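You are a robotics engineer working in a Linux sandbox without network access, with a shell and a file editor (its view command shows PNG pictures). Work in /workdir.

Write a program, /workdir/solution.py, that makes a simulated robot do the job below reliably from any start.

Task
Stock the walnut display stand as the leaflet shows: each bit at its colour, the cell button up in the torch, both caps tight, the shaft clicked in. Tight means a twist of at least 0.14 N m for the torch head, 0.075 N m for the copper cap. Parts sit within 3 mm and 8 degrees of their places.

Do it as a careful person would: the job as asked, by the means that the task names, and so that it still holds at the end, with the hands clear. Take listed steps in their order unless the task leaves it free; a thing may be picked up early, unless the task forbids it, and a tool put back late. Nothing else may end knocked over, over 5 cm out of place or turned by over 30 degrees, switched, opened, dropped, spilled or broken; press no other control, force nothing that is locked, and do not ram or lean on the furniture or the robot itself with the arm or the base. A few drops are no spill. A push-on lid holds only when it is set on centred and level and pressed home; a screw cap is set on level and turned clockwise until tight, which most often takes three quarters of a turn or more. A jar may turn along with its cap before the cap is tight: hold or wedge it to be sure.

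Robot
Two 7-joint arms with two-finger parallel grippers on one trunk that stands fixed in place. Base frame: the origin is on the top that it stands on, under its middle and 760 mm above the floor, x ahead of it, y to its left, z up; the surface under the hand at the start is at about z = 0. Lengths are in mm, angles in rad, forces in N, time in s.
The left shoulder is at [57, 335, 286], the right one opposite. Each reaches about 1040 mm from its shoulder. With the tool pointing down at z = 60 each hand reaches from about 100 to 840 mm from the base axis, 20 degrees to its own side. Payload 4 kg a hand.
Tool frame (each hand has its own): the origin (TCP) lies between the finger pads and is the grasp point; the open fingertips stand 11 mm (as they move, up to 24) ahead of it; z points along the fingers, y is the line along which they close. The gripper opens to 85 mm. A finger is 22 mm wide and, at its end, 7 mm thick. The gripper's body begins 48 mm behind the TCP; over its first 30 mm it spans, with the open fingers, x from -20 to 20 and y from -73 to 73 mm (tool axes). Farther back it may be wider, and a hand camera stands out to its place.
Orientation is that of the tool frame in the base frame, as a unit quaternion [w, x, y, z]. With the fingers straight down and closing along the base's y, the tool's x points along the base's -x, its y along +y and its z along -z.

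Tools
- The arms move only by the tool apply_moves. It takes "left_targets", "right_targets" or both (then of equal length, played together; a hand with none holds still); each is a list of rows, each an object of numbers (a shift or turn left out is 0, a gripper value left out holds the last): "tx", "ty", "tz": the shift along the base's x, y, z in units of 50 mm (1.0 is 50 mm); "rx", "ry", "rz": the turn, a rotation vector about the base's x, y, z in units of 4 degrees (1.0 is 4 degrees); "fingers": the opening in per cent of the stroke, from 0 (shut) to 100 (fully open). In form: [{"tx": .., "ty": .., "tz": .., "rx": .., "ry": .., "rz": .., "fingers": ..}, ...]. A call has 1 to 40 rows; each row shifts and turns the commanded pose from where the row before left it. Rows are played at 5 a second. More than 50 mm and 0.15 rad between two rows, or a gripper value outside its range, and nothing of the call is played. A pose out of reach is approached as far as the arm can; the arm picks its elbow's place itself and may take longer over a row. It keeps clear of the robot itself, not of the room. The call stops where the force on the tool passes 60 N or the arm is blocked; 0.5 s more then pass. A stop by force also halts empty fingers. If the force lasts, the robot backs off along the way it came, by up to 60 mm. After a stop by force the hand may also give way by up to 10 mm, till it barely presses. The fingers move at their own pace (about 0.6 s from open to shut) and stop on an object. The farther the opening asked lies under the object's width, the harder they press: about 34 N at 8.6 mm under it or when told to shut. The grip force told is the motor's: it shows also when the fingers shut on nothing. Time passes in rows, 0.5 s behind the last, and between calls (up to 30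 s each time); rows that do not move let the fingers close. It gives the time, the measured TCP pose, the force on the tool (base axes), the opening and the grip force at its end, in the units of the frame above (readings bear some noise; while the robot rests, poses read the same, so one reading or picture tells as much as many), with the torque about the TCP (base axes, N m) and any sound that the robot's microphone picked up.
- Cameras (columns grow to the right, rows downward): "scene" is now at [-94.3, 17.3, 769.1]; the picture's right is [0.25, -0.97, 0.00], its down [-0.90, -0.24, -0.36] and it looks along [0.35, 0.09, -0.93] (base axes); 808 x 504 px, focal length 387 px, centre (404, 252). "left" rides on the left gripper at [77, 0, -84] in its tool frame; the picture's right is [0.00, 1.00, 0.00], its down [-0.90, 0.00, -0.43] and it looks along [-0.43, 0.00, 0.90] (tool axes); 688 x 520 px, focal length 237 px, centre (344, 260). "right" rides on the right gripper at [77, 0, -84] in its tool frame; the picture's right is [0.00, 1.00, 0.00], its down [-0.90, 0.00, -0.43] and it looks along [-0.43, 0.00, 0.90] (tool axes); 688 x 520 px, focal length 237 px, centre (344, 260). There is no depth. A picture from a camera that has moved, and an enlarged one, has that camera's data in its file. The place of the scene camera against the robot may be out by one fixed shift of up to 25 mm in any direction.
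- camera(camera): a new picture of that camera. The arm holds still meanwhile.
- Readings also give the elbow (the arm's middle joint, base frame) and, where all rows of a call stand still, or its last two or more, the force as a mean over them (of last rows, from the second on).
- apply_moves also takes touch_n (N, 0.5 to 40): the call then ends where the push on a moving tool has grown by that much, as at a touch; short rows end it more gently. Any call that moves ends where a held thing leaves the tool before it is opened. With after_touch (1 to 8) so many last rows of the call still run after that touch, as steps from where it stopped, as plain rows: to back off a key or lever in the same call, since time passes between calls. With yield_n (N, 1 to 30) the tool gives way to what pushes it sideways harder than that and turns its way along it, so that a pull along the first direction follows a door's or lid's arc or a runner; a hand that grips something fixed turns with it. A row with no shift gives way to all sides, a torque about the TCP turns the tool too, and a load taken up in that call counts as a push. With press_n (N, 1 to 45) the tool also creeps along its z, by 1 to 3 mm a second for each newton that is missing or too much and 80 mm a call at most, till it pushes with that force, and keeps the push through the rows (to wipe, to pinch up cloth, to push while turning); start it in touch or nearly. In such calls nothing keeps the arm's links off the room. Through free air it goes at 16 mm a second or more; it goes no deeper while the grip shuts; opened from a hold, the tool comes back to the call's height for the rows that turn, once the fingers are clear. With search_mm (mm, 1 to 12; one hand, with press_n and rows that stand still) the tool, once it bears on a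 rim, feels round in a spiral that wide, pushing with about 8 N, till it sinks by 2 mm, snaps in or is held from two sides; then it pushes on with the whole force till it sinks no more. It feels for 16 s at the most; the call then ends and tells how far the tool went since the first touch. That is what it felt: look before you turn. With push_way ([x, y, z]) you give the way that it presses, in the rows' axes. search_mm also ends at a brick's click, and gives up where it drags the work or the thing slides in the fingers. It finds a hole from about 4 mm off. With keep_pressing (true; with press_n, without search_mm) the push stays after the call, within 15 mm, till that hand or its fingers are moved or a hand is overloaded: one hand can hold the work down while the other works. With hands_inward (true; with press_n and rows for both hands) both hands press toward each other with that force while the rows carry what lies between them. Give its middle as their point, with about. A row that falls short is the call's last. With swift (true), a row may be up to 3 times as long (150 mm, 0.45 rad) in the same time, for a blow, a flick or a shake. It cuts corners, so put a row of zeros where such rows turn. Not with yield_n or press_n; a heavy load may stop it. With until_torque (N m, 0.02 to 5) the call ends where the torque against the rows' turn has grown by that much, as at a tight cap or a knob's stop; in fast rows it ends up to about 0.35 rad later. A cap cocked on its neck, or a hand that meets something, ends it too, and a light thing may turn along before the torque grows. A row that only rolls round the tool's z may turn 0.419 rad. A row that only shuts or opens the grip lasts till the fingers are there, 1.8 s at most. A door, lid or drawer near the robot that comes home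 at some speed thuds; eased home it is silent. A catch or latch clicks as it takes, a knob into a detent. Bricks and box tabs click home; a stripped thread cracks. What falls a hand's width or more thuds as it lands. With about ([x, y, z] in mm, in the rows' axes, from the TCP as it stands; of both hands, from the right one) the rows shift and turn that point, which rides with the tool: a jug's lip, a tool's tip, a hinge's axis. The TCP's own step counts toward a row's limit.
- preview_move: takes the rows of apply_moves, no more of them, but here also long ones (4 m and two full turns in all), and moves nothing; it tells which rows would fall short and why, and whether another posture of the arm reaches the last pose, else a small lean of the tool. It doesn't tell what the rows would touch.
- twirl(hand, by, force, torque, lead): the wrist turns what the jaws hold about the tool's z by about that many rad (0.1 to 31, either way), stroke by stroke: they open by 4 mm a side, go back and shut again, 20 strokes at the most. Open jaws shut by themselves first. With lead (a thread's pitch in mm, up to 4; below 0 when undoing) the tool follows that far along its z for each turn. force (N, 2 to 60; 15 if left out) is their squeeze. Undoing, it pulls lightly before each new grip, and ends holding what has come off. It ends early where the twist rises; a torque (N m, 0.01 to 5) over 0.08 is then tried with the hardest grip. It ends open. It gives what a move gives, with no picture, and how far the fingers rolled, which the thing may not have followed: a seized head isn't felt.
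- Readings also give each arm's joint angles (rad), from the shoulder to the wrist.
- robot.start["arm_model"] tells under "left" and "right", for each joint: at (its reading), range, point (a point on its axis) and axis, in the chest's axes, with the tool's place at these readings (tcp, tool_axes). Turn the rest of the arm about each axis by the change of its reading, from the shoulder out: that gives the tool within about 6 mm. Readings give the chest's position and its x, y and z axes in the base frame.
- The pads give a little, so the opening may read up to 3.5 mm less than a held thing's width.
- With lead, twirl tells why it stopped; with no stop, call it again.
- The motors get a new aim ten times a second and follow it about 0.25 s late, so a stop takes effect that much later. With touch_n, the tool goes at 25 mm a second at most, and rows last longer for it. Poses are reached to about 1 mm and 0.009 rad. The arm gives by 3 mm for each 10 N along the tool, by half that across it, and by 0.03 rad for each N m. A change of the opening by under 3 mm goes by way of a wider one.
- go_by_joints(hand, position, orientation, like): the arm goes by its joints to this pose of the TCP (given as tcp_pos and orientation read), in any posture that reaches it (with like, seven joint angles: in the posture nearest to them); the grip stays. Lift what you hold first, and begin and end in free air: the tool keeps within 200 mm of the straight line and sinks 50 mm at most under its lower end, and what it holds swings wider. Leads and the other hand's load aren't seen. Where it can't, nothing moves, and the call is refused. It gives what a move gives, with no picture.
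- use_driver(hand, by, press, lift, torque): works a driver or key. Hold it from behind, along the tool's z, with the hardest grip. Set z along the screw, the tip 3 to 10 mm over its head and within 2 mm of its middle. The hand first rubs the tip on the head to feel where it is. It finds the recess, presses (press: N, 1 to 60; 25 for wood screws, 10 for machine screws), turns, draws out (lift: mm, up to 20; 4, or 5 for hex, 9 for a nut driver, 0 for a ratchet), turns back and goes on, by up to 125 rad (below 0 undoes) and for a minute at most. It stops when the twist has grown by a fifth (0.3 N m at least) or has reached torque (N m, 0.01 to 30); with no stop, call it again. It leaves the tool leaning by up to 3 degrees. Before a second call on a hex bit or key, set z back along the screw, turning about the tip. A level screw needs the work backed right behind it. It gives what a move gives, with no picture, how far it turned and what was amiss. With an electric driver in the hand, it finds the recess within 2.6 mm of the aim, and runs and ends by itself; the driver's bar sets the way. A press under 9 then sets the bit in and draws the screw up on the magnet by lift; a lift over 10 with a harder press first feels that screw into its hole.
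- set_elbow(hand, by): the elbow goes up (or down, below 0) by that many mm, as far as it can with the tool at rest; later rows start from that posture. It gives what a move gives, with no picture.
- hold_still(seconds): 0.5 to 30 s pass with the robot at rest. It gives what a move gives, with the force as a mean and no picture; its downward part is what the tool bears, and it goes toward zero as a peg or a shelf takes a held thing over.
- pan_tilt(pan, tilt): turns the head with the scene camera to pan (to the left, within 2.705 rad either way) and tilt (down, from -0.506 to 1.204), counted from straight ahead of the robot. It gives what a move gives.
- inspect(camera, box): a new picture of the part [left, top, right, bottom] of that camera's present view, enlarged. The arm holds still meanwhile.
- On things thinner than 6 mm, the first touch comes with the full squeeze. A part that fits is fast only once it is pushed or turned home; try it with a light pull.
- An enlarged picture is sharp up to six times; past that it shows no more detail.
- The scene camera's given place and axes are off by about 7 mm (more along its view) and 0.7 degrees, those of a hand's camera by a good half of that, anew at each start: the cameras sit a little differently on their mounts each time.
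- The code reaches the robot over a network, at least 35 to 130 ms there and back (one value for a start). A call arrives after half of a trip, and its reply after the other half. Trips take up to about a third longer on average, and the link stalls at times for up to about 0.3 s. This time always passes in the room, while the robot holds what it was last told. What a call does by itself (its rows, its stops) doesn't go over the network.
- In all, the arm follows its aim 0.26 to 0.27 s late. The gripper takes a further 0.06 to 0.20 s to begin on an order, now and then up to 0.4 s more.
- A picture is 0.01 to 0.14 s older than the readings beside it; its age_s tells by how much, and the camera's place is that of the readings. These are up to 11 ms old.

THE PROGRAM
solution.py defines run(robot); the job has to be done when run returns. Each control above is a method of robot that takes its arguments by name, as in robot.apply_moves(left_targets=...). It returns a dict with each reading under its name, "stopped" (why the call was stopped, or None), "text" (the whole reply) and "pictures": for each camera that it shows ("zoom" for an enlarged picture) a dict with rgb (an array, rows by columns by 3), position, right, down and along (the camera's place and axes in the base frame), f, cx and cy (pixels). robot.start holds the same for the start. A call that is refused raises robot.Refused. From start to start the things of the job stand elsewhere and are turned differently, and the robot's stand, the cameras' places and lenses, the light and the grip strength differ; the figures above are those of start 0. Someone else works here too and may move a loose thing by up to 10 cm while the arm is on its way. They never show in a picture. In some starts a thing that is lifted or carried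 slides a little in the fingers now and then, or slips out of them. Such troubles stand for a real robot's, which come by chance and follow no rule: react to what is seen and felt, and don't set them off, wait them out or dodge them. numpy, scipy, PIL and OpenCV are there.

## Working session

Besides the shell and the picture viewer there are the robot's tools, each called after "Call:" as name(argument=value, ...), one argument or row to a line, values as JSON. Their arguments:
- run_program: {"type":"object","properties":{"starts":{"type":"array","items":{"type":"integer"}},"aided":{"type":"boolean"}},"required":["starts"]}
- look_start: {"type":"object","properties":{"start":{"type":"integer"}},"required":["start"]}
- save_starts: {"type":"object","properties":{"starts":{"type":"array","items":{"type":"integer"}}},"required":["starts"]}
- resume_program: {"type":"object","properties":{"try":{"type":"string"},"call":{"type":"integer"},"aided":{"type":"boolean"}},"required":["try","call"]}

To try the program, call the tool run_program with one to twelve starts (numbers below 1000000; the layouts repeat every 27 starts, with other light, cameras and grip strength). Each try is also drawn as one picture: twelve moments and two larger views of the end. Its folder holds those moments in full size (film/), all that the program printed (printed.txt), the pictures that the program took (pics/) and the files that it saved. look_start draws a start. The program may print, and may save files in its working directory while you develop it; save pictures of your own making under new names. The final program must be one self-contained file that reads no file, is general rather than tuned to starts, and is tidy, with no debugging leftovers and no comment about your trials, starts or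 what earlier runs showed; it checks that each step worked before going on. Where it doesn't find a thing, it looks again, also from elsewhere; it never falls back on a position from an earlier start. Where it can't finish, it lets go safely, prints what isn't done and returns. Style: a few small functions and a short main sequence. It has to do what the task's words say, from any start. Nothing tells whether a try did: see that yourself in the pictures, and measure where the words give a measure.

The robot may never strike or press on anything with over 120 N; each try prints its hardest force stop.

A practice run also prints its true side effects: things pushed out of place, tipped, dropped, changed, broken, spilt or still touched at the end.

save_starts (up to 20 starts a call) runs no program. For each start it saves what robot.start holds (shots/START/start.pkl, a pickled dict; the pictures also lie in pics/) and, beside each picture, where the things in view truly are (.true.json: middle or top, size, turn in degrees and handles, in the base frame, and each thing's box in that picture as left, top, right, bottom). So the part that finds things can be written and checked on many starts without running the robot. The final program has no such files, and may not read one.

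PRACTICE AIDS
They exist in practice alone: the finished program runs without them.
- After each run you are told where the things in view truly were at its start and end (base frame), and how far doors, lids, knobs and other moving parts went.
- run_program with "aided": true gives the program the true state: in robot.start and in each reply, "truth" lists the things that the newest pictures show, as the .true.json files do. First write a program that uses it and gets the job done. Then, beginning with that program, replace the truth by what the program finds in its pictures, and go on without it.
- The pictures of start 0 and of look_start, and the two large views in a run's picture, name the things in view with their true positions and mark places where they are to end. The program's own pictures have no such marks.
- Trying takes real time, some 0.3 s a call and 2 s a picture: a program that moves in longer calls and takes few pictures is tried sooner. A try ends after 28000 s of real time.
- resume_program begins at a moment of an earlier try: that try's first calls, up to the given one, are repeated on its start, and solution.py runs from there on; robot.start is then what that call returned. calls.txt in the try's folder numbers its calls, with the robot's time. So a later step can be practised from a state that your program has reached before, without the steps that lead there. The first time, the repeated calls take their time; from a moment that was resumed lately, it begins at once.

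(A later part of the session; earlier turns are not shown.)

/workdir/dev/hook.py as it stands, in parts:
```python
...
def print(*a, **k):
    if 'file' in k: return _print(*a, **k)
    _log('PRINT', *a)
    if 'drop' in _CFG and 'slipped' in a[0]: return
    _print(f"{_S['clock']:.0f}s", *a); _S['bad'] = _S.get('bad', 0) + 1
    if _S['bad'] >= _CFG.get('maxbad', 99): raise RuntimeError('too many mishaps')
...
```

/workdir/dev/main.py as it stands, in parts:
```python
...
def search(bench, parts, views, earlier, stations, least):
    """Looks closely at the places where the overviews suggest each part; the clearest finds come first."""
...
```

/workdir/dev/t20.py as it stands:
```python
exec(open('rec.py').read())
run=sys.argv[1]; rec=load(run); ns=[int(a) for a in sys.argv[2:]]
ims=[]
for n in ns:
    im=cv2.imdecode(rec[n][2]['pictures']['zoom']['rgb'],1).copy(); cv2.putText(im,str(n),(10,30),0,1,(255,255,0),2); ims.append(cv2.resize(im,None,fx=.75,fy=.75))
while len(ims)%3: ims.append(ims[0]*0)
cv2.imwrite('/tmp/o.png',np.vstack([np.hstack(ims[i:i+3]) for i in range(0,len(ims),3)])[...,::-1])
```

View /tmp/o.png

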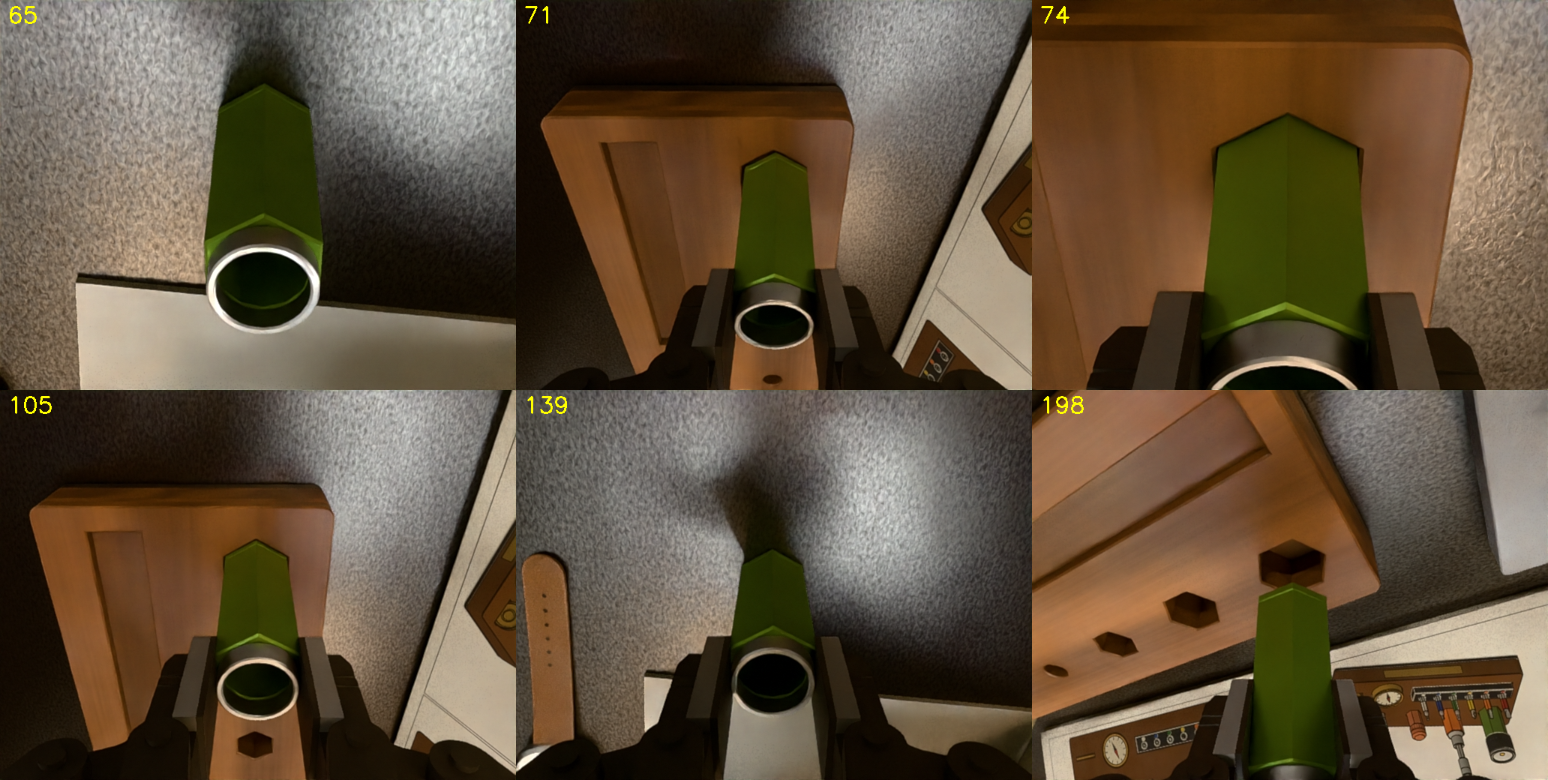

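```bash
cd /workdir/dev; W=200 ./lg 020_start55 262 280 | grep -v 'take_aim\|^<\|^During\|^Runt'; W=200 ./lg 020_start55 330 362 | grep -v 'take_aim\|^<\|^During\|^Runt'; python3 t20.py 020_start55 268 271 280 302 317 336
```

```text
[262 477.6] slide beige tray 0.64 (272.7,-254.7,0.0 y-90.0 t0.0)
[262 477.6] support ['copper cap'] 0.55
[263 479.8] l 4 [268.0,-257.0,69.8] F [0.3,-0.5,-0.2] o 28.5 j7 -0.4 
[264 481.4] l 5 {'touch_n': 4} [269.1,-256.4,46.0] F [0.6,-0.1,0.6] o 28.5 j7 -0.4 
[265 482.6] l 1 [268.7,-256.6,47.0] F [-0.5,0.2,-0.6] o 19.5 j7 -0.4 
[266 483.9] l 3 [268.8,-256.3,67.8] F [-0.6,-1.1,-0.4] o 19.5 j7 -0.4 
[267 486.6] l 10 [286.5,-14.4,108.9] F [-1.0,0.1,1.0] o 19.5 j7 -0.3 
[268 486.6] slide stand 0.57 (259.0,-15.2,0.0 y-87.1 t0.0)
[268 486.6] refit copper capsule 0.40 (287.2,-13.2,10.0 y-86.3 t0.0)
[268 486.6] fit_load copper cap 0.64 moved [-0. -0.08 0.01] [0.05 0.4 0. ]
[269 488.3] l 3 [286.9,-14.6,91.8] F [-0.1,-0.2,0.0] o 19.5 j7 -0.3 
[270 490.2] l 7 {'touch_n': 5} [286.8,-13.8,86.8] F [0.4,0.6,0.6] o 19.5 j7 -0.3 @ 6: TOUCH
[271 490.2] refit copper capsule 0.49 (286.7,-14.0,10.0 y-86.6 t0.0)
[271 490.2] fit_load copper cap 0.54 moved [-0.09 0.03 -0.02] [ 0. 0.04 -0. ]
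[272 491.3] l 1 [286.8,-14.3,90.7] F [0.3,-0.2,-0.5] o 19.5 j7 -0.3 
[273 493.2] l 6 {'touch_n': 5} [286.9,-14.5,87.0] F [0.1,-0.3,1.4] o 19.5 j7 -0.3 @ 6: TOUCH
[274 493.2] refit copper capsule 0.53 (286.5,-13.3,10.0 y-87.0 t0.0)
[274 493.2] fit_load copper cap 0.50 moved [-0.01 -0.01 -0.04] [ 0.01 0.09 -0. ]
[275 494.3] l 1 [286.9,-13.1,90.9] F [0.1,-0.5,-0.5] o 19.5 j7 -0.3 
[276 496.3] l 6 {'touch_n': 5} [287.0,-13.3,87.0] F [-0.2,0.1,-0.1] o 19.5 j7 -0.3 @ 6: TOUCH
[277 496.3] refit copper capsule 0.49 (286.7,-13.5,10.0 y-87.5 t0.0)
[277 496.3] fit_load copper cap 0.48 moved [0.01 0.01 0.01] [ 0.02 0.09 -0. ]
[278 497.4] l 1 [286.5,-13.7,90.4] F [0.9,0.5,-1.5] o 19.5 j7 -0.3 
[279 499.4] l 6 {'touch_n': 5} [286.7,-13.9,87.1] F [1.0,0.5,0.6] o 19.5 j7 -0.3 @ 6: TOUCH
[280 499.4] refit copper capsule 0.52 (286.5,-13.8,10.0 y-87.9 t0.0)
[280 499.4] fit_load copper cap 0.50 moved [ 0.05 -0.02 -0.03] [ 0.03 0.1 -0. ]
[330 551.0] l 1 [286.9,-14.5,89.9] F [1.4,1.8,-1.3] o 19.5 j7 -0.3 
[331 552.9] l 6 {'touch_n': 5} [287.1,-15.7,86.9] F [0.8,1.7,0.9] o 19.5 j7 -0.3 @ 6: TOUCH
[332 552.9] refit copper capsule 0.55 (285.8,-13.7,10.0 y-86.8 t0.0)
[332 552.9] fit_load copper cap 0.52 moved [0.06 0.01 0. ] [ 0.01 0.17 -0. ]
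[333 554.5] l 3 {'touch_n': 10} [287.1,-16.0,86.9] F [1.3,3.2,1.0] o 19.5 j7 -0.3 @ 3: TOUCH
[333 554.5] insert copper cap False off [ 1.02 -1.78 1.69] depth 2.7
[334 555.4] l 1 [286.9,-15.7,95.8] F [2.9,1.4,-2.9] o 19.5 j7 -0.3 
[335 558.3] l 11 [273.6,-266.0,90.1] F [3.0,0.1,29.3] o 19.5 j7 -0.3 
[336 559.7] l 4 [268.1,-257.5,222.6] F [0.5,0.1,-1.9] o 19.5 j7 -0.3 
[337 560.8] l go_by 0 [269.1,-257.1,246.4] F [-0.1,0.2,-0.6] o 19.5 j7 -0.3 
[338 562.4] l 5 [274.8,-264.4,86.5] F [2.4,-3.0,27.1] o 19.5 j7 -0.3 
[339 563.6] l 18 {'touch_n': 4} [275.9,-266.2,84.8] F [0.8,0.6,-1.0] o 19.5 j7 -0.3 @ 3: TOUCH
[340 564.8] l 1 [275.9,-266.3,84.8] F [1.1,1.0,-0.1] o 29.2 j7 -0.3 
[341 566.5] l 5 [275.4,-266.0,155.5] F [-0.5,0.1,0.1] o 29.2 j7 -0.3 
[341 566.5] PRINT copper cap: the copper cap could not be put back
[341 566.5] --- survey copper cap
[342 570.4] l 16 [340.3,190.6,388.7] F [0.1,0.2,0.2] o 85.2 j7 2.3 
[343 571.5] r 2 [289.7,-520.4,389.3] F [0.3,-0.8,0.7] o 34.2 j7 0.4 
[344 578.1] r go_by 0 [339.8,-189.6,390.1] F [-0.5,0.0,0.1] o 34.2 j7 2.4 
[347 580.4] r 7 [450.2,-400.3,388.6] F [0.9,0.3,-1.3] o 85.1 j7 2.8 
[348 582.6] l 7 [450.0,399.1,388.6] F [-0.6,0.5,0.5] o 85.2 j7 2.7 
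[351 587.1] l go_by 0 [210.0,329.7,390.4] F [-0.4,-0.6,1.1] o 85.2 j7 2.8 
[352 589.1] r 7 [210.0,-330.7,390.8] F [0.3,-1.7,0.1] o 85.1 j7 2.4 
[354 589.1] slide stand 0.35 (258.5,-15.2,0.0 y-87.0 t0.0)
[354 589.1] slide beige tray 0.33 (272.4,-255.3,0.0 y-90.0 t0.0)
[354 589.1] slide grey tray 0.41 (254.3,236.5,0.0 y-88.7 t0.0)
[354 589.1] slide leaflet 0.54 (376.2,9.4,0.0 y-90.4 t0.0)
[354 589.1] leads_for copper cap [[269,-280,28]]
[355 603.6] r go_by 0 [209.8,-330.2,390.1] F [-0.1,0.0,-0.5] o 85.1 j7 2.7 
[357 606.8] l 7 [449.7,399.8,390.4] F [0.3,-1.0,-0.1] o 85.2 j7 2.8 
[358 609.2] r 7 [450.3,-399.1,389.0] F [0.1,-0.1,0.1] o 85.1 j7 2.8 
[360 611.5] r 7 [340.2,-190.0,390.1] F [0.4,-0.9,-0.7] o 85.1 j7 2.5 
[361 614.3] l 7 [340.3,189.2,389.8] F [0.2,0.0,-0.8] o 85.2 j7 2.5 
[362 614.3] examine copper cap 0.28 sup 0.26 views 3 (270.0,-281.4,20.0 y-28.9 t6.3)
[362 614.3] PRINT Not seen so far: copper cap
[362 614.3] slide stand 0.35 (258.5,-15.3,0.0 y-87.0 t0.0)
[362 614.3] slide beige tray 0.32 (272.4,-255.3,0.0 y-90.0 t0.0)
[362 614.3] slide grey tray 0.41 (254.3,236.5,0.0 y-88.7 t0.0)
[362 614.3] slide leaflet 0.54 (376.2,9.4,0.0 y-90.4 t0.0)
[362 614.3] leads_for copper cap [[457,-573,16]]Traceback (most recent call last):
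  File "/workdir/dev/t20.py", line 5, in <module>
    im=cv2.imdecode(rec[n][2]['pictures']['zoom']['rgb'],1).copy(); cv2.putText(im,str(n),(10,30),0,1,(255,255,0),2); ims.append(cv2.resize(im,None,fx=.75,fy=.75))
                    ~~~~~~~~~~~~~~~~~~~~~^^^^^^^^
KeyError: 'zoom'
```

```bash
cd /workdir/runs; grep -h 'fit_load' 01[5-9]_*/log.txt 020_*/log.txt | python3 -c "
import sys,re
for l in sys.stdin:
    m=re.search(r'fit_load ([a-z ]+) ([\d.]+) moved \[([^\]]+)\] \[([^\]]+)\]',l)
    if m:
        v=[float(x) for x in m[3].split()]
        if abs(v[2])>1.2: print(m[1],m[2],v,end=' | ')
"
```

```text
driver handle 0.62 [-0.16, 0.02, 1.55] | extension shaft 0.49 [-1.21, 0.26, 1.4] | pen 0.60 [0.79, -0.15, -4.14] | pry bar 0.46 [0.18, 0.11, -2.7] | bit rail 0.58 [1.28, 0.22, -1.72] | red bit 0.28 [0.32, 0.09, -2.88] | orange bit 0.50 [0.89, 0.06, -1.75] | yellow bit 0.44 [0.9, 0.19, -2.18] | green bit 0.47 [0.87, 0.2, -1.45] | blue bit 0.53 [0.79, -0.02, -3.11] | white bit 0.45 [0.97, 0.01, -3.21] | pry bar 0.56 [0.01, -0.01, -3.68] | red bit 0.40 [0.71, -0.03, -2.29] | orange bit 0.47 [0.62, 0.16, -1.85] | yellow bit 0.41 [0.91, 0.08, -2.4] | green bit 0.44 [0.7, 0.02, -2.26] | blue bit 0.52 [0.83, 0.06, -2.45] | white bit 0.39 [0.3, 0.0, -2.12] | pen 0.67 [-1.52, -0.04, -2.88] | pry bar 0.49 [-0.06, 0.14, -1.43] | red bit 0.41 [0.82, 0.06, -2.65] | orange bit 0.47 [0.88, 0.13, -1.9] | yellow bit 0.41 [0.53, 0.07, -2.42] | green bit 0.51 [0.77, 0.01, -3.72] | blue bit 0.51 [0.87, -0.01, -1.79] | white bit 0.42 [0.93, 0.03, -2.87] | token 0.42 [0.32, 0.56, -2.68] | driver handle 0.63 [0.32, 0.07, -2.3] | cell 0.65 [-0.36, -0.96, -2.81] | driver handle 0.66 [0.39, -0.0, -1.48] | driver handle 0.63 [0.36, 0.03, -1.27] | driver handle 0.57 [-0.06, -0.59, -2.35] | driver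 handle 0.58 [-0.21, -0.03, -2.03] | cell 0.62 [-0.29, -0.35, -2.92] | extension shaft 0.59 [-0.87, -0.25, -1.76] | torch head 0.55 [-0.57, 0.39, 2.45] | driver handle 0.22 [0.12, 0.12, 5.81] | driver handle 0.53 [-1.67, 0.35, -2.14] | driver handle 0.60 [-2.71, 0.05, 11.55] | cell 0.31 [-0.07, 0.04, 4.16] | torch head 0.78 [-4.16, -0.03, 4.63] | torch barrel 0.58 [-1.32, 0.49, -1.49] | driver handle 0.63 [-0.21, 0.0, -2.62] | torch head 0.53 [-1.37, -0.01, 2.57] | pen 0.57 [2.47, 0.25, -9.39] | compass 0.61 [-0.8, 0.96, 1.92] | torch barrel 0.48 [0.07, -0.23, 10.64] | driver handle 0.59 [-1.18, -0.05, -1.52] | bit rail 0.48 [-1.3, -0.1, 7.16] | blue bit 0.38 [0.42, -0.04, 3.2] | 
```

```bash
cd /workdir/dev; python3 t20.py 020_start55 262 268 271 280 302 332; cd ../runs;  grep -h 'insert copper cap\|insert torch head' 01[5-9]_*/log.txt 020_*/log.txt | sed -E 's/\[ *[0-9]+ +[0-9.]+\] insert //; s/ [0-9.]+s$//' | awk '{printf "%s; ", $0}' | sed 's/  */ /g; s/depth//g; s/copper //g; s/torch //g; s/True off//g'
```

```text
capsule  [0.03 0.78 0.18]  22; cap  [-0.11 -0.51 0.85]  2.7; head  [-0.28 -0.26 0.22]  2.6; capsule  [ 0.13 -0.01 0.33]  22; cap  [-0.2 -0.01 1.08]  2.7; head  [-0.04 0.44 0.44]  2.6; capsule  [0.28 0.54 0.38]  22; cap  [-4.01 -0.39 0.94]  2.7; capsule  [ 0.44 -1.08 0.35]  22; cap  [-0.15 0.12 0.79]  2.7; head  [-0.4 -0.14 0.18]  2.6; capsule  [ 0.3 -1.14 0.26]  22; cap  [0.39 1.11 0.07]  2.7; head  [0.41 0.62 0.29]  2.6; capsule  [-0.45 -0.96 -0.46]  22; cap  [ 0.03 -0.4 0.12]  2.7; head  [-0.25 0.55 -1.44]  2.6; head  [0.15 0.31 0.47]  2.6; capsule  [-0.63 -0.44 0.46]  22; cap  [0.31 0.2 0.73]  2.7; head  [ 0.59 -0.42 0.24]  2.6; capsule  [-0.65 -1.66 3.3 ]  0; capsule  [-0.51 -0.57 1.14]  22; cap  [-0.07 -0.81 0.67]  2.7; head  [ 0.37 -1.37 -3.32]  0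; head  [ 0.27 0.21 -0.54]  2.6; capsule  [-0.41 -0.01 -0.2 ]  22; cap  [ 0.95 -0.58 0.5 ]  2.7; head  [0.08 1.15 0.54]  2.6; capsule  [ 1.97 -0.74 -0.08]  0; capsule  [-0.56 -0.16 1.59]  22; capsule  [ 0.35 -0.01 0.3 ]  14.0; capsule  [-0.34 -0.44 0.28]  22; cap  [-0.25 -0.35 0.71]  2.7; head  [ 2.42 -0.46 -0.04]  2.6; capsule  [-0.45 0.36 -0.34]  22; cap False off [-0.08 -2.09 1.74]  2.7; cap False off [ 1.02 -1.78 1.69]  2.7; head  [ 0.73 -0.1 -2.08]  2.6; capsule  [ 0.07 -0.72 -0.09]  22; cap  [-0.62 0.08 0.89]  2.7; head  [ 0.23 -0.6 0.08]  2.6; capsule  [-0.13 -0.65 0.96]  22; cap False off [ 1.78 -0.5 2.67]  2.7; cap False off [ 0.14 -0.55 2.6 ]  2.7; cap  [-0.96 0.38 0.03]  0.0; cap  [-0.7 -0.66 0.65]  2.7; head  [ 0.4 -0.19 0.55]  2.6; capsule  [0.54 0.64 0.43]  22; cap  [-0.33 -1.15 0.58]  2.7; head False off [-1.96 -1.98 2.35]  2.6; head  [0.67 0.18 1.24]  2.6; head  [-0.94 -0.68 0.01]  0; head False off [ 0.92 -0.52 3.36]  2.6; head  [ 1.35 -0.99 1.12]  2.6; 
```

View /tmp/o.png

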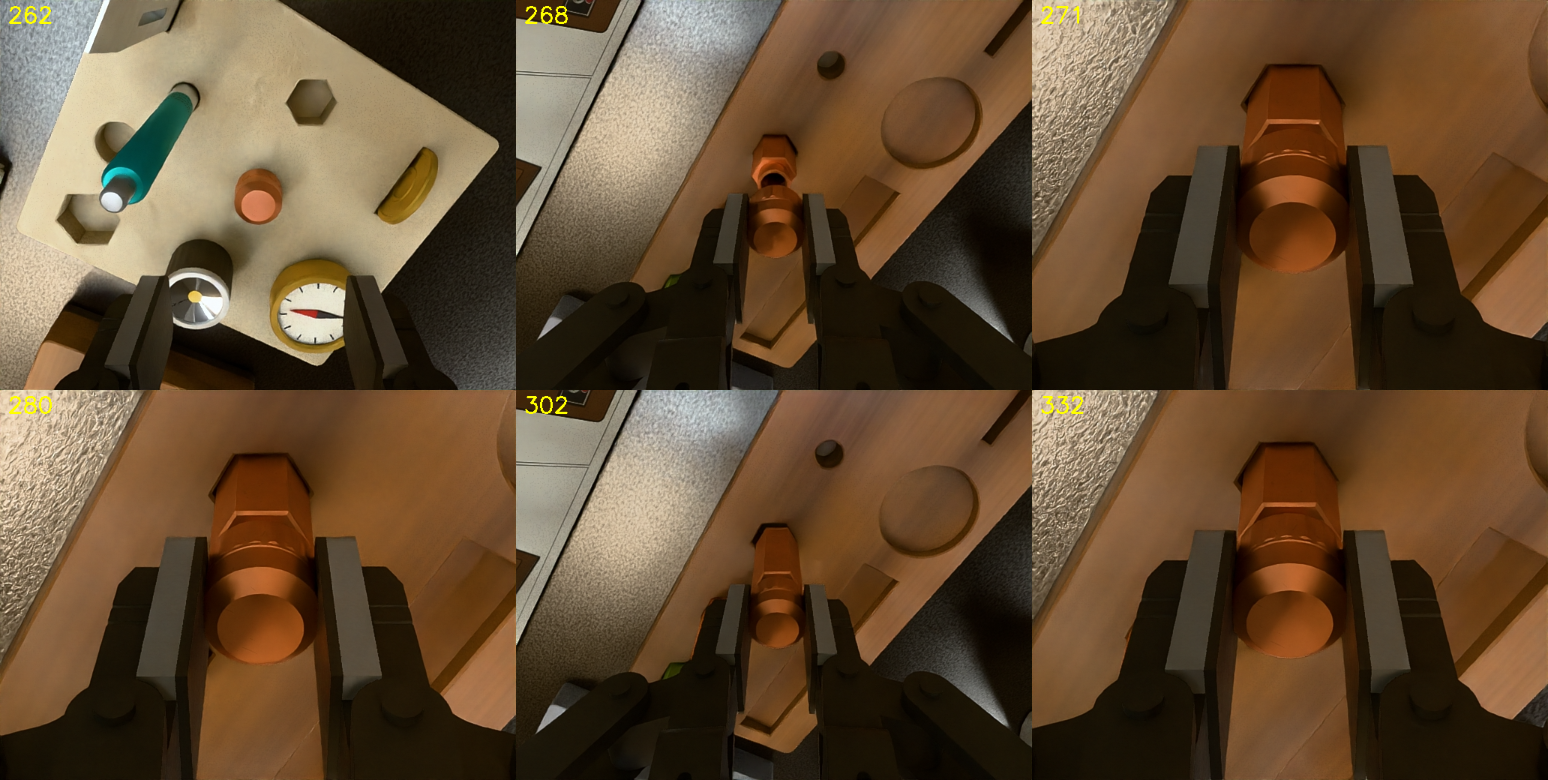

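```bash
cd /workdir/dev; F='take_aim\|^<\|^During\|^Runt'; grep -n 'PRINT\|=====' ../runs/020_start63/log.txt | head -12;  grep -n 'PRINT\|=====' ../runs/020_start65/log.txt | sed -n '5,9p;20,22p'; W=260 ./lg 020_start65 585 612 | grep -v "$F" | head -50
```

```text
63:[ 52  123.5] ===== torch barrel
83:[ 69  158.1] ===== driver handle
93:[ 79  176.6] PRINT driver handle: the driver handle was missed by the fingers
133:[118  262.2] ===== copper capsule
152:[134  282.8] ===== cell
172:[151  312.1] ===== copper cap
307:[235  403.8] PRINT copper cap: the copper cap does not go in
341:[262  518.7] ===== torch head
378:[293  650.5] ===== extension shaft
400:[310  670.9] ===== pen
421:[328  697.3] ===== pry bar
440:[344  718.7] ===== bit rail
156:[134  269.5] ===== copper cap
211:[176  419.8] ===== torch head
305:[238  491.3] PRINT torch head: the torch head is not tight
452:[361  772.3] ===== extension shaft
474:[378  795.0] ===== pen
731:[583 1136.6] PRINT token: the left hand cannot get there
738:[589 1141.1] PRINT token: the left hand cannot get there
745:[595 1145.8] PRINT token: the left hand cannot get there
[585 1136.6] plan_move token left cost 17.7 pick(165.2,-286.0,58.5 z>-90 t165.0 r-180) put(138.8,-112.8,75.5 z>-101 t165.0 r-180) span 4.0 to stand drop 0
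[586 1137.8] l 4 [165.0,-285.8,266.8] F [0.0,0.7,-0.2] o 33.3 j7 -0.0 left hand out of reach,approached as far as the arm can: row 1 (row 1: the arm would meet the other arm; short by 34.0 mm and 0.0 rad)
[587 1139.0] l 3 [165.3,-286.5,356.0] F [0.4,-0.2,-0.2] o 33.3 j7 0.0 
[588 1139.9] l go_by 0 [165.2,-286.6,356.1] F [-0.4,0.8,-0.4] o 33.3 j7 0.0 
[589 1141.1] l 6 [165.4,-285.5,265.7] F [0.2,0.4,-0.3] o 33.3 j7 -0.0 left hand out of reach,approached as far as the arm can: row 3 (row 3: the arm would meet the other arm; short by 23.0 mm and 0.0 rad)
[589 1141.1] PRINT token: the left hand cannot get there
[590 1141.1] preview left hand would fall short: row 1,2 (row 1: the arm would meet the other arm; short by 87.0 mm and 0.0 rad; another posture of the arm reaches the last pose)
[591 1141.1] plan_move token left cost 27.7 pick(165.2,-286.0,58.5 z>-90 t165.0 r-180) put(138.8,-112.8,75.5 z>-101 t165.0 r-180) span 4.0 to stand drop 0
[592 1142.6] l 4 [165.1,-285.6,265.5] F [-0.2,-0.3,-1.3] o 33.3 j7 -0.0 left hand out of reach,approached as far as the arm can: row 1 (row 1: the arm would meet the other arm; short by 34.0 mm and 0.0 rad)
[593 1143.8] l 3 [165.0,-285.4,355.1] F [0.7,0.0,-0.3] o 33.3 j7 0.0 
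[594 1144.6] l go_by 0 [165.8,-286.2,355.1] F [-0.2,0.6,0.2] o 33.3 j7 0.0 
[595 1145.8] l 6 [165.2,-286.4,267.1] F [-0.4,-0.6,0.1] o 33.3 j7 -0.0 left hand out of reach,approached as far as the arm can: row 3 (row 3: the arm would meet the other arm; short by 26.0 mm and 0.0 rad)
[595 1145.8] PRINT token: the left hand cannot get there
[596 1145.8] preview left hand would fall short: row 1,2 (row 1: the arm would meet the other arm; short by 88.0 mm and 0.0 rad; another posture of the arm reaches the last pose)
[597 1145.8] plan_move token left cost 37.7 pick(165.2,-286.0,58.5 z>-90 t165.0 r-180) put(138.8,-112.8,75.5 z>-101 t165.0 r-180) span 4.0 to stand drop 0
[598 1147.2] l 4 [164.9,-286.5,267.1] F [-1.8,0.1,0.0] o 33.3 j7 -0.0 left hand out of reach,approached as far as the arm can: row 1 (row 1: the arm would meet the other arm; short by 35.0 mm and 0.0 rad)
[599 1148.3] l 3 [165.4,-286.8,357.5] F [0.0,-0.3,-0.8] o 33.3 j7 0.0 
[600 1149.1] l go_by 0 [164.7,-286.1,356.7] F [0.1,0.9,-0.1] o 33.3 j7 0.0 
[601 1150.3] l 6 [164.5,-285.2,264.1] F [0.4,-1.4,-0.1] o 33.3 j7 -0.0 left hand out of reach,approached as far as the arm can: row 3 (row 3: the arm would meet the other arm; short by 21.0 mm and 0.0 rad)
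[601 1150.3] PRINT token: the left hand cannot get there
[602 1150.3] preview left hand would fall short: row 1,2 (row 1: the arm would meet the other arm; short by 86.0 mm and 0.0 rad; another posture of the arm reaches the last pose)
[603 1150.3] plan_move token left cost 47.7 pick(165.2,-286.0,58.5 z>-90 t165.0 r-180) put(138.8,-112.8,75.5 z>-101 t165.0 r-180) span 4.0 to stand drop 0
[604 1151.7] l 4 [164.4,-285.4,264.2] F [-0.3,-0.7,0.8] o 33.3 j7 -0.0 left hand out of reach,approached as far as the arm can: row 1 (row 1: the arm would meet the other arm; short by 34.0 mm and 0.0 rad)
[605 1152.9] l 3 [164.8,-284.4,353.3] F [0.3,0.0,0.4] o 33.3 j7 0.0 
[606 1153.7] l go_by 0 [164.9,-286.2,353.5] F [-0.1,-0.2,0.4] o 33.3 j7 0.0 
[607 1154.8] l 6 [164.9,-286.3,270.3] F [0.2,0.3,0.6] o 33.3 j7 0.0 left hand out of reach,approached as far as the arm can: row 3 (row 3: the arm would meet the other arm; short by 29.0 mm and 0.0 rad)
[607 1154.8] PRINT token: the left hand cannot get there
[608 1154.8] preview left hand would fall short: row 1,2 (row 1: the arm would meet the other arm; short by 92.0 mm and 0.0 rad; another posture of the arm reaches the last pose)
[609 1154.8] plan_move token left cost 57.7 pick(165.2,-286.0,58.5 z>-90 t165.0 r-180) put(138.8,-112.8,75.5 z>-101 t165.0 r-180) span 4.0 to stand drop 0
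[610 1156.1] l 4 [164.8,-286.4,270.2] F [-0.2,-0.4,0.0] o 33.3 j7 0.0 left hand out of reach,approached as far as the arm can: row 1 (row 1: the arm would meet the other arm; short by 36.0 mm and 0.0 rad)
[611 1157.3] l 3 [164.0,-286.1,360.7] F [0.4,0.6,0.1] o 33.3 j7 0.0 
[612 1158.1] l go_by 0 [165.0,-285.8,359.7] F [0.6,-0.1,0.8] o 33.3 j7 0.0 
```

```bash
cd /workdir/dev; cat src/d_plan.py; sed -n '/^def elbow_for/,/^class Obstacles/p' src/a_model.py
```

```text
# ---------------------------------------------------------------- choosing a grasp

LEANS = 0, 15, -15, 28, -28, 42, -42, 56    # of the tool, for a part that stays the same way up
TIPPING_LEANS = 25, 35, 45, 55, 65          # for one that is turned a quarter over on its way
WIDEST = 78                                 # that the fingers can take


@dataclass
class Goal:
    """Where a part is to rest: on what (None for the table) and in which pose on it."""
    parent: Thing
    local: np.ndarray
    depth: float = 0    # how far it is put in
    drop: float = 0     # how much farther it slides in when let go
    cost: float = 0

    @property
    def pose(self):
        """The part's pose when it is let go."""
        return raised(self.local if self.parent is None else self.parent.pose @ self.local, self.drop)


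@dataclass
class Grip:
    tool: np.ndarray    # the tool's pose on the part
    span: float         # the part's width between the pads
    up: np.ndarray      # the part's own direction that is up when it is put down
    cost: float


@dataclass
class Plan:
    hand: Hand
    grip: Grip
    goal: Goal
    cost: float


def grip_frames(part):
    """Frames on a part whose z is up as it rests, and along whose y the fingers can close."""
    up = part.pose[2, :3]
    if abs(up[2]) > 0.75:
        return [pose(pitch=0 if up[2] > 0 else 180) @ pose(yaw=360 * k / part.faces) for k in range(part.faces)]
    step = {2: 90, 6: 30, 24: 0.1}[part.faces]
    side = pose(yaw=step * round(np.arctan2(up[1], up[0]) / DEG / step), pitch=90)
    return [side @ pose(yaw=yaw) for yaw in (0, 90, 180, 270)]


def tip_level(corners, reach):
    """Where along an axis the fingertips end: by reach past the part's middle, or just short of its end."""
    low, middle = corners.min(), (corners.min() + corners.max()) / 2
    return max(low + 0.4 + 0.15 * (middle - low), middle - reach)


def keeping_holds(part, frame, corners):
    """Holds that keep a part the same way up: x and z of the fingertips' middle, lean and cost."""
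    touching = corners[corners[:, 1] > corners[:, 1].max() - 0.2]
    holds, offsets, top, middle = part.holds, part.offsets, touching[:, 2].max(), 0
    if part.upset(frame[:3, 2]):
        middle, aside = (corners[:, 0].min() + corners[:, 0].max()) / 2, max(np.ptp(corners[:, 0]) / 4, 7)
        offsets = [by for by in aside * np.array([0, 0.5, -0.5, 1, -1])
                   if touching[:, 0].min() - 8 < middle + by < touching[:, 0].max() + 8]
        holds = [tip_level(corners[:, 2], 9)]
    for lean, (rank, hold), offset in itertools.product(LEANS, enumerate(holds), offsets):
        sine = np.sin(lean * DEG)
        if hold < top:
            x = middle + offset - sine * min((top - hold) / 3, 10)
            yield x, hold + 11 * abs(sine), lean, 0.7 * rank + abs(offset) / 30


def tipping_holds(part, frame, corners, side):
    """The same for holds that tip a part over till the frame's x, or its opposite, is up."""
    along = side * corners[:, 0]
    touching = along[corners[:, 1] > corners[:, 1].max() - 0.2]
    for lean in TIPPING_LEANS:
        sine, cosine = np.sin(lean * DEG), np.cos(lean * DEG)
        low = tip_level(corners[:, 2], 22 * sine)
        bite = (corners[:, 2].min() + corners[:, 2].max()) / 2 - low
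        holds = [*part.holds, part.depth + 1.5] if side * frame[2, 0] > 0.9 else []
        for hold in [*holds, tip_level(along, 22 * cosine)]:
            covered = hold + 22 * cosine + bite * np.array([-cosine / sine, sine / cosine])
            overlap = min(covered[1], touching.max()) - max(covered[0], touching.min())
            if overlap > -0.5:
                yield side * (hold + 11 * cosine), low + 11 * sine, side * lean, 8 / (overlap + 2)


def grips(part):
    """The ways to hold a part as it rests, the best first."""
    found = []
    for frame in grip_frames(part):
        corners = apply(inv(frame), part.corners)
        span, y = np.ptp(corners[:, 1]), (corners[:, 1].min() + corners[:, 1].max()) / 2
        kinds = [(frame[:3, 2], keeping_holds(part, frame, corners))]
        if part.upset(frame[:3, 2]):
            kinds += [(side * frame[:3, 0], tipping_holds(part, frame, corners, side)) for side in (1, -1)]
        for up, holds in kinds if span < WIDEST else ():
            for x, z, lean, cost in holds:
                tool = frame @ pose(x, y, z, pitch=lean) @ DOWN @ pose(z=-fingertip(span))
                leans = np.arccos(np.clip(-np.array([part.pose[2, :3], up]) @ tool[:3, 2], -1, 1)) / DEG
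                found.append(Grip(tool, span, up, cost + np.mean((leans / 15) ** 1.5) + span / 20))
    return sorted(found, key=lambda grip: grip.cost)


def strain(hand, tool):
    """0 if the arm takes a pose with ease, more as it gets awkward, and infinite if it cannot."""
    free = min(slack(hand.sign, tool), slack(hand.sign, raised(tool, 90)) + 0.05)
    return np.inf if free < 0.04 else 30 * max(0.45 - free, 0) ** 2 + max(-hand.sign * tool[1, 3] - 30, 0) / 100


class Planner:
    """Weighs the ways to move one part while all else stays where it is."""

    def __init__(self, bench, part):
        self.bench, self.part, self.obstacles, self.costs = bench, part, bench.obstacles(but=part), {}

    def cost_at(self, hand, tool, span):
        key = hand.side, round(span), np.round(tool * [30, 30, 30, 1.5]).astype(int).tobytes()
        if key not in self.costs:
            cost = strain(hand, tool)
            self.costs[key] = cost if cost == np.inf else cost + self.obstacles.crowding(tool, span + GAP)
        return self.costs[key] + self.bench.bad_luck(hand, tool)

    def best(self, goals):
        """The easiest way to take the part to one of the goals; None if there is none."""
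        best, least, goals = None, np.inf, sorted(goals, key=lambda goal: goal.cost)
        ends = np.reshape([goal.pose for goal in goals], (-1, 4, 4))
        for grip, hand in itertools.product(grips(self.part), self.bench.hands):
            pick, cost, fitting = self.part.pose @ grip.tool, grip.cost + hand.parked, ends[:, 2, :3] @ grip.up > 0.99
            if not fitting.any() or cost + goals[0].cost >= least or self.cost_at(hand, pick, grip.span) == np.inf:
                continue
            wrist = posture(hand.sign, pick)[6]
            cost += self.cost_at(hand, pick, grip.span) + 0.2 * abs(wrist - hand.reading("joint angles")[6])
            for goal, end in zip(itertools.compress(goals, fitting), ends[fitting] @ grip.tool):
                total = cost + goal.cost
                total += self.cost_at(hand, end, grip.span) if total < least else 0
                total += 0.2 * abs(wrist - posture(hand.sign, end)[6]) if total < least else 0
                if total < least:
                    best, least = Plan(hand, grip, goal, total), total
        return best

    def seats(self):
        """The seat in each way round; failing that, the part may be let go once it is a third in."""
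        part = self.part
        ways = [(part.depth, part.drop, 0)] + [(part.depth / 3, part.drop + part.depth * 2 / 3, 8)] * (part.depth > 5)
        return [Goal(part.holder, pose(*part.seat) @ pose(yaw=360 * k / part.turns), *way)
                for way in ways for k in range(part.turns)]

    def rests(self):
        """Poses in which the part could be set down on bare table, or back in its nest."""
        part, room = self.part, self.obstacles.room()
        frames = [frame for frame in grip_frames(part)[:4] if np.ptp(part.corners @ frame[:3, 1]) < WIDEST]
        ups = [frame[:3, axis] * side for frame in frames[:1 if abs(part.pose[2, 2]) > 0.75 else 2]
               for axis, side in ((2, 1), (0, 1), (0, -1))]
        for up, spot in itertools.product(np.unique(np.round(ups, 5) + 0, axis=0), list(free_spots(room, part))):
            turn = rigid(turn=Rotation.align_vectors([[0, 0, 1]], [up])[0].as_rotvec()) @ rigid(-part.centre)
            corners = apply(turn, part.corners)
            lowest, height = corners[:, 2].min(), np.ptp(corners[:, 2])
            slender = height / min(cv2.minAreaRect(corners[corners[:, 2] < lowest + height / 2, :2].astype("f"))[1])
            for yaw in range(0, 360, 30) if slender < 8.3 and part.upset(up) <= part.upset(part.pose[2]) else ():
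                where = pose(*spot, yaw) @ raised(turn, -lowest)
                if map_value(room, apply(where, [*part.corners, part.centre])).min() > 9:
                    yield Goal(None, where, cost=slender ** 2 / 8)
        yield Goal(part.tray, pose(*part.nest), 19 - apply(pose(*part.nest), part.corners)[:, 2].min())

    def detours(self):
        """The rests in each way round, with the cost of going on from them to the seat."""
        part, origin, goals, seats = self.part, (self.part.parent, self.part.local), [], self.seats()
        for rest in list(self.rests()):
            part.parent, part.local = rest.parent, rest.local
            onward = self.best(seats)
            cost = rest.cost + 4 + (onward.cost if onward else 40 + 20 * part.upset(part.pose[2]))
            goals += [Goal(rest.parent, rest.local @ pose(yaw=yaw), rest.depth, cost=cost)
                      for yaw in range(0, 360, 360 // min(part.faces, part.turns))]
        part.parent, part.local = origin
        return goals

    def shove(self):
        """A hand, and the first and last pose of its shut fingers as they push the part toward more room."""
        corners, room, ways = apply(self.part.pose, self.part.corners), self.obstacles.room(), []
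        hull = cv2.convexHull(corners[:, :2].astype(np.float32))[:, 0]
        outline = dotted(sides_of([level(hull, 0)]), 2)[0]
        for heading, length in itertools.product(range(0, 360, 10), (25, 50, 90, 140, 200)):
            way = pose(*self.part.middle[:2], corners[:, 2].min() + 1.5, heading)
            track = apply(way, np.outer(np.linspace(0, length, 20), [1, 0, 0]))
            if map_value(room, track).min() > 0 and 130 < track[-1, 0] < 520:
                along, aside, _ = apply(inv(way), outline).T
                gained = min(map_value(room, outline + length * way[:3, 0]).min(), 40)
                ways.append((length / 15 - gained, way @ pose(along[np.abs(aside) < 12].min()), length))
        for _, way, length in sorted(ways, key=lambda way: way[0])[:60]:
            options = []
            for hand, yaw, lean in itertools.product(self.bench.hands, range(0, 360, 90), (0, 25, -25)):
                tools = [way @ pose(x, 0, abs(lean) / 5, yaw, lean) @ DOWN @ pose(z=-fingertip(0))
                         for x in np.linspace(-18, length - 10, 4)]
                options.append((sum(self.cost_at(hand, tool, -GAP) for tool in tools), hand, tools[0], tools[-1]))
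            cost, *best = min(options, key=lambda option: option[0])
            if cost < 60:
                return best
        raise Mishap(f"no hand can get at the {self.part.name}")


def free_spots(room, part, count=6):
    """Bare places on the table, those at a handy distance from the robot first."""
    merit = np.minimum(room, 60) - np.abs(GROUND[..., 0] - 320) / 8 - norm(GROUND - part.middle, axis=2) / 30
    merit[(room < 25) | (GROUND[..., 0] < 150) | (np.abs(GROUND[..., 1]) > 480)] = -np.inf
    while count and merit.max() > -np.inf:
        spot, count = GROUND[np.unravel_index(merit.argmax(), merit.shape)], count - 1
        merit[norm(GROUND - spot, axis=2) < 90] = -np.inf
        yield spot


def plan_move(bench, part):
    """The easiest move toward the seat whose two ends the robot says that it can reach, if there is one."""
    planner = Planner(bench, part)
    goals, detours = planner.seats(), None
    for _ in range(15):
        plan = planner.best(goals)
        if detours is None and (plan is None or plan.cost > 22):
            detours = planner.detours()
            goals += detours
            plan = planner.best(goals)
        if plan is None:
            break
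        make_room(bench, plan.hand)
        ends = (end @ plan.grip.tool for end in (part.pose, plan.goal.pose))
        beyond = next((tool for tool in ends if not plan.hand.can_reach(tool)), None)
        if beyond is None:
            return plan
        bench.failures.append((plan.hand, beyond, np.inf))
    return None


def elbow_for(sign, tool, swivel=0.35):
    """Where the elbow of the left (sign 1) or right arm usually is: up and a little outward."""
    shoulder = SHOULDER * [1, sign, 1]
    reach = apply(tool, [0, 0, -WRIST]) - shoulder
    along = unit(reach)
    ahead = (UPPER_ARM ** 2 - FOREARM ** 2 + reach @ reach) / (2 * norm(reach))
    up = unit([0, 0, 1] - along[2] * along)
    outward = np.cos(swivel) * up + sign * np.sin(swivel) * np.cross(up, along)
    return shoulder + ahead * along + np.sqrt(max(UPPER_ARM ** 2 - ahead ** 2, 0)) * outward


def posture(sign, tool):
    """The arm's usual joint angles for a pose of the tool."""
    shoulder, elbow, wrist = SHOULDER * [1, sign, 1], elbow_for(sign, tool), apply(tool, [0, 0, -WRIST])
    frame, angles = np.eye(3), []
    for link in (elbow - shoulder, wrist - elbow, tool[:3, 2]):
        x, y, z = frame.T @ link
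        angles += [np.arctan2(y, x), np.arctan2(np.hypot(x, y), z)]
        frame = frame @ pose(yaw=angles[-2] / DEG, pitch=angles[-1] / DEG)[:3, :3]
    x, y, _ = frame.T @ tool[:3, 0]
    return np.array([*angles, np.arctan2(-y, -x)]) * [-sign, 1, sign, 1, sign, 1, sign]


def slack(sign, tool):
    """How many rad the arm is from a joint's limit or from a stretched elbow or wrist."""
    angles = posture(sign, tool)
    return min((JOINT_LIMITS - np.abs(angles)).min(), angles[3] - 0.3, angles[5] - 0.2)


# ---------------------------------------------------------------- what is in the way

CELL = 5    # of the map of the table
GROUND = np.stack(np.meshgrid(np.arange(-100, 700, CELL), np.arange(-700, 700, CELL), 0, indexing="ij"), -1)[:, :, 0]


def map_value(chart, points):
    cells = np.round((points - GROUND[0, 0])[:, :2] / CELL).astype(int)
    return chart[tuple(np.clip(cells, 0, np.array(chart.shape) - 1).T)]


def footprints(solids):
    """Each solid as an upright block: centre, heading, half sizes, corner radius and top."""
    blocks = []
    for solid in solids:
        outline = cv2.convexHull(solid[:, :2].astype(np.float32))
        centre, size, heading = cv2.minAreaRect(outline)
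        radius = min(size) / 2 if cv2.contourArea(outline) < 0.85 * np.prod(size) else 0
        blocks.append([*centre, heading * DEG, *(np.array(size) / 2 - radius), radius, solid[:, 2].max()])
    return np.reshape(blocks, (-1, 7))


def distances(points, block):
    """How far points are beside a block and above it."""
    x, y, heading, half_x, half_y, radius, top = block
    dx, dy, dz = (points - [x, y, top]).T
    u = np.abs(dx * np.cos(heading) + dy * np.sin(heading)) - half_x
    v = np.abs(dy * np.cos(heading) - dx * np.sin(heading)) - half_y
    return np.maximum(np.hypot(np.maximum(u, 0), np.maximum(v, 0)) - radius, 0), np.maximum(dz, 0)


class Obstacles:
```

```bash
cd /workdir/dev; sed -n '/^class Obstacles/,$p' src/a_model.py; grep -n -B2 -A8 '^TRUNK' src/*.py; sed -n '/^def fingertip/,/^def elbow_for/p' src/a_model.py; sed -n '/^class Part/,/^def make_leaflet/p' src/a_model.py; W=200 ./lg 020_start65 540 585 | grep 'plan_move\|preview\|reach\|PRINT'; cat t18.py
```

```text
class Obstacles:
    """Known solids, and a map of how high the unknown things on the table may be."""

    def __init__(self, solids, clutter):
        self.blocks, self.body, self.clutter = footprints(solids), footprints(TRUNK), clutter

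    def crowding(self, tool, opening, horizon=8):
        """0 if the hand has room in a pose, more as it gets tight, and infinite if it would touch."""
        points = apply(raised(tool, 0.7), hand_points(round(opening)))
        blocks, low, high = np.vstack([self.blocks, self.body]), points.min(0), points.max(0)
        extents = np.hypot(blocks[:, 3:4], blocks[:, 4:5]) + blocks[:, 5:6] + horizon
        near = np.all((low[:2] - extents < blocks[:, :2]) & (blocks[:, :2] < high[:2] + extents), axis=1)
        gaps = [low[2]]
        for block in blocks[near & (blocks[:, -1] + horizon > low[2])]:
            gaps.append(np.hypot(*distances(points[points[:, 2] < block[-1] + horizon], block)).min())
        if min(gaps) < 1.2:
            return np.inf
        buried = np.count_nonzero(map_value(self.clutter, points) > points[:, 2])
        return np.sum(np.maximum(horizon - np.array(gaps), 0) ** 2) / 16 + np.sqrt(buried) / 2

    def headroom(self, points):
        """How far points must rise to be well above everything."""
        rises = [np.max(map_value(grey_dilation(self.clutter, 7), points) + 20 - points[:, 2])]
        for block in self.blocks:
            low = points[points[:, 2] < block[-1] + 15]
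            rises.append(block[-1] + 15 - low[distances(low, block)[0] < 20, 2].min(initial=np.inf))
        return max(rises)

    def room(self):
        """A map of the distance to the nearest thing."""
        taken = self.clutter > 0
        for block in [*self.blocks, *self.body]:
            taken |= distances(GROUND.reshape(-1, 3), block)[0].reshape(taken.shape) == 0
        return CELL * cv2.distanceTransform((~taken).astype(np.uint8), cv2.DIST_L2, 3)


src/a_model.py-265-JOINT_LIMITS = np.array([3.05, 2.2, 3.05, 2.53, 3.05, 2.04, 3.05])
src/a_model.py-266-SHOULDER, UPPER_ARM, FOREARM, WRIST = np.array([57, 335, 286]), 420.8, 314.3, 309.5
src/a_model.py:267:TRUNK = [prism(oblong(110, 90) + [-60, 0], 0, 900),
src/a_model.py-268-         prism(ring(52) + [57, 333], 0, 340), prism(ring(52) + [57, -333], 0, 340)]
src/a_model.py-269-
src/a_model.py-270-
src/a_model.py-271-def fingertip(opening):
src/a_model.py-272-    """How far the fingers reach beyond the TCP."""
src/a_model.py-273-    return 24.5 - 13.5 * (max(opening, 0) / 85) ** 2.6
src/a_model.py-274-
src/a_model.py-275-
def fingertip(opening):
    """How far the fingers reach beyond the TCP."""
    return 24.5 - 13.5 * (max(opening, 0) / 85) ** 2.6


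@functools.lru_cache(None)
def hand_solids(opening):
    """The hand as eight-cornered pieces in the tool frame, each with its grain."""
    def slab(x0, x1, y0, y1, z):
        return np.array([[[x, y, z] for y in (y0, y1)] for x in (x0, x1)], float)

    tip, pad, knuckle = fingertip(opening), opening / 2, 61.5 + min(opening, 60) / 9
    finger = [slab(-11, 11, pad, pad + 7.2, tip), slab(-11, 11, pad, pad + 7.2, tip - 6),
              slab(-11, 11, pad, pad + 13, tip - 7), slab(-11, 11, pad, pad + 13, tip - 38),
              slab(-14, 14, pad + 3, pad + 30, tip - 46), slab(-14, 14, 15, knuckle, -62),
              slab(-14, 14, 15, knuckle, -88)]
    pieces = [(np.array(finger[k:k + 2]) * [1, side, 1], 4 if k < 3 else 7)
              for k in range(len(finger) - 1) for side in (1, -1)]
    for *outline, front, back, grain in [
            (-20, 20, -42, 42, -48, -100, 8), (-38, 38, -38, 38, -100, -170, 9),
            (-54, -30, -16, 16, -82, -120, 8), (40, 102, -14, 14, -82, -116, 8),
            (35, 80, -46, 46, -140, -170, 14), (-48, 48, -48, 48, -170, -360, 24)]:
        pieces.append((np.array([slab(*outline, front), slab(*outline, back)]), grain))
    return pieces


@functools.lru_cache(None)
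def hand_points(opening):
    """Points all over the hand's surface, in the tool frame."""
    points = []
    for corners, grain in hand_solids(opening):
        counts = [2 + int(norm(np.diff(corners, axis=k), axis=-1).max() / grain) for k in range(3)]
        shares = [np.linspace([1, 0], [0, 1], count) for count in counts]
        inside = np.zeros(counts, bool)
        inside[1:-1, 1:-1, 1:-1] = True
        points.append(np.einsum("ai,bj,ck,ijkx->abcx", *shares, corners)[~inside])
    return np.vstack(points)


def elbow_for(sign, tool, swivel=0.35):
class Part(Thing):
    """A thing to be stocked. Its axis is z, and its foot is at its origin."""
    tray: Thing = None
    nest: tuple = ()          # its place in the tray
    holder: Thing = None
    seat: tuple = ()          # its place on the holder
    depth: float = 0          # how far it is put into the holder
    drop: float = 0           # how much farther it slides in when let go
    faces: int = 24           # ways round in which it can be gripped
    turns: int = 24           # ways round in which it may sit
    holds: tuple = ()         # heights over its origin where the fingertips may end, best first
    offsets: tuple = (0,)     # places along its x where it may be gripped
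    colour: tuple = None      # of its first solid: hue and leeway in degrees, least saturation
    clicks: bool = False      # whether it is pressed home till it clicks
    torque: float = 0         # with which it is screwed tight
    last: np.ndarray = None   # where its middle was when it got lost

    @property
    def corners(self):
        return np.vstack(self.solids)

    @property
    def size(self):
        return np.ptp(self.corners, axis=0)

    @property
    def centre(self):
        return np.array([0, 0, self.corners[:, 2].max() / 2])

    @property
    def middle(self):
        return apply(self.pose, self.centre)

    def places(self, things):
        """Its seat and its nest, as far as they are on these things: on what, and in which pose on it."""
        return [(on, pose(*at)) for on, at in ((self.holder, self.seat), (self.tray, self.nest)) if on in things]

    def upset(self, up):
        """By how many quarter turns it is tipped over when a direction of its own is up."""
        return round(abs(up[2] - pose(*self.seat)[2, 2]))


@dataclass(eq=False)
class Lens(Thing):
    """A hand's camera, with its true pose in the tool frame.

    The pose that comes with a picture is steady but biased; the tool's reading is true but noisy.
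    """
    gains: np.ndarray = 1.0                      # what makes white look white
    biases: list = field(default_factory=list)
    unbias: np.ndarray = None

    def compare(self, reported, tool):
        eye = tool @ LENS
        self.biases.append([*(reported - eye)[:3, 3], *turn_of(reported @ inv(eye))])
        self.unbias = rigid(*-np.mean(self.biases, axis=0).reshape(2, 3))

    def tool_at(self, reported):
        eye = self.unbias @ reported
        eye[:3, 3] = reported[:3, 3] + self.unbias[:3, 3]
        return eye @ inv(LENS)


def board(name, length, width, height, holes):
    lines = [level(oblong(length, width), height)]
    return Thing(name, [prism(oblong(length, width), 0, height)], lines,
                 [level(outline, height - 0.4, x, y) for outline, x, y in holes])


def make_leaflet():
[540 1061.0] plan_move white bit right cost 2.8 pick(185.6,184.6,48.5 y-87.6 t180.0) put(159.2,-16.4,72.5 y-101.2 t180.0) span 6.3 to bit rail drop 0
[559 1091.0] plan_move compass left cost 5.9 pick(167.3,-220.3,51.1 y-45.1 t180.0) put(147.7,-64.9,58.1 y-56.1 t180.0) span 44.0 to stand drop 0
[577 1121.7] preview left hand would fall short: row 4,5,6 (row 4: the arm would meet the other arm; short by 16.0 mm and 0.175 rad; another posture of the arm reaches the last pose)
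[578 1121.7] plan_move token left cost 8.3 pick(165.2,-286.0,58.5 z>-90 t165.0 r-180) put(138.8,-112.8,75.5 z>-101 t165.0 r-180) span 4.0 to stand drop 0
[580 1126.8] l 19 [160.4,-217.9,184.6] F [-0.2,-0.2,0.2] o 33.3 j7 1.5 left hand out of reach,approached as far as the arm can: row 13 (row 13: the arm would meet the other arm; short by 7.0 mm and 0.
[583 1136.6] l 4 [165.1,-285.9,266.7] F [-0.1,1.0,-0.1] o 33.3 j7 -0.0 left hand out of reach,approached as far as the arm can: row 1 (row 1: the arm would meet the other arm; short by 29.0 mm and 0.0
[583 1136.6] PRINT token: the left hand cannot get there
[584 1136.6] preview left hand would fall short: row 1,2 (row 1: the arm would meet the other arm; short by 88.0 mm and 0.0 rad; another posture of the arm reaches the last pose)
[585 1136.6] plan_move token left cost 17.7 pick(165.2,-286.0,58.5 z>-90 t165.0 r-180) put(138.8,-112.8,75.5 z>-101 t165.0 r-180) span 4.0 to stand drop 0
# planner chain from a snapshot:  t18.py run:snap:part
exec(open('rec.py').read())
def chain(b,p):
    b.failures=[]
    for step in range(4):
        t=time.time(); pl=Planner(b,p); goals=pl.seats(); plan=pl.best(goals)
        if plan is None or plan.cost>22: plan=pl.best(goals+pl.detours())
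        if plan is None: print(p.name,'NONE'); return False
        print(f'{p.name} {plan.hand.side} cost {plan.cost:.1f} pick{_p(p.pose@plan.grip.tool)} put{_p(plan.goal.pose@plan.grip.tool)} span {plan.grip.span:.1f} to {plan.goal.parent and plan.goal.parent.name} {time.time()-t:.0f}s')
        p.parent,p.local=plan.goal.parent,plan.goal.local
        if p.parent is p.holder: return True
if __name__=='__main__':
  for a in sys.argv[1:]:
    r,n,k=a.split(':'); b=snap(r.replace('s','_start'),int(n)); chain(b,b.parts[int(k)])
```

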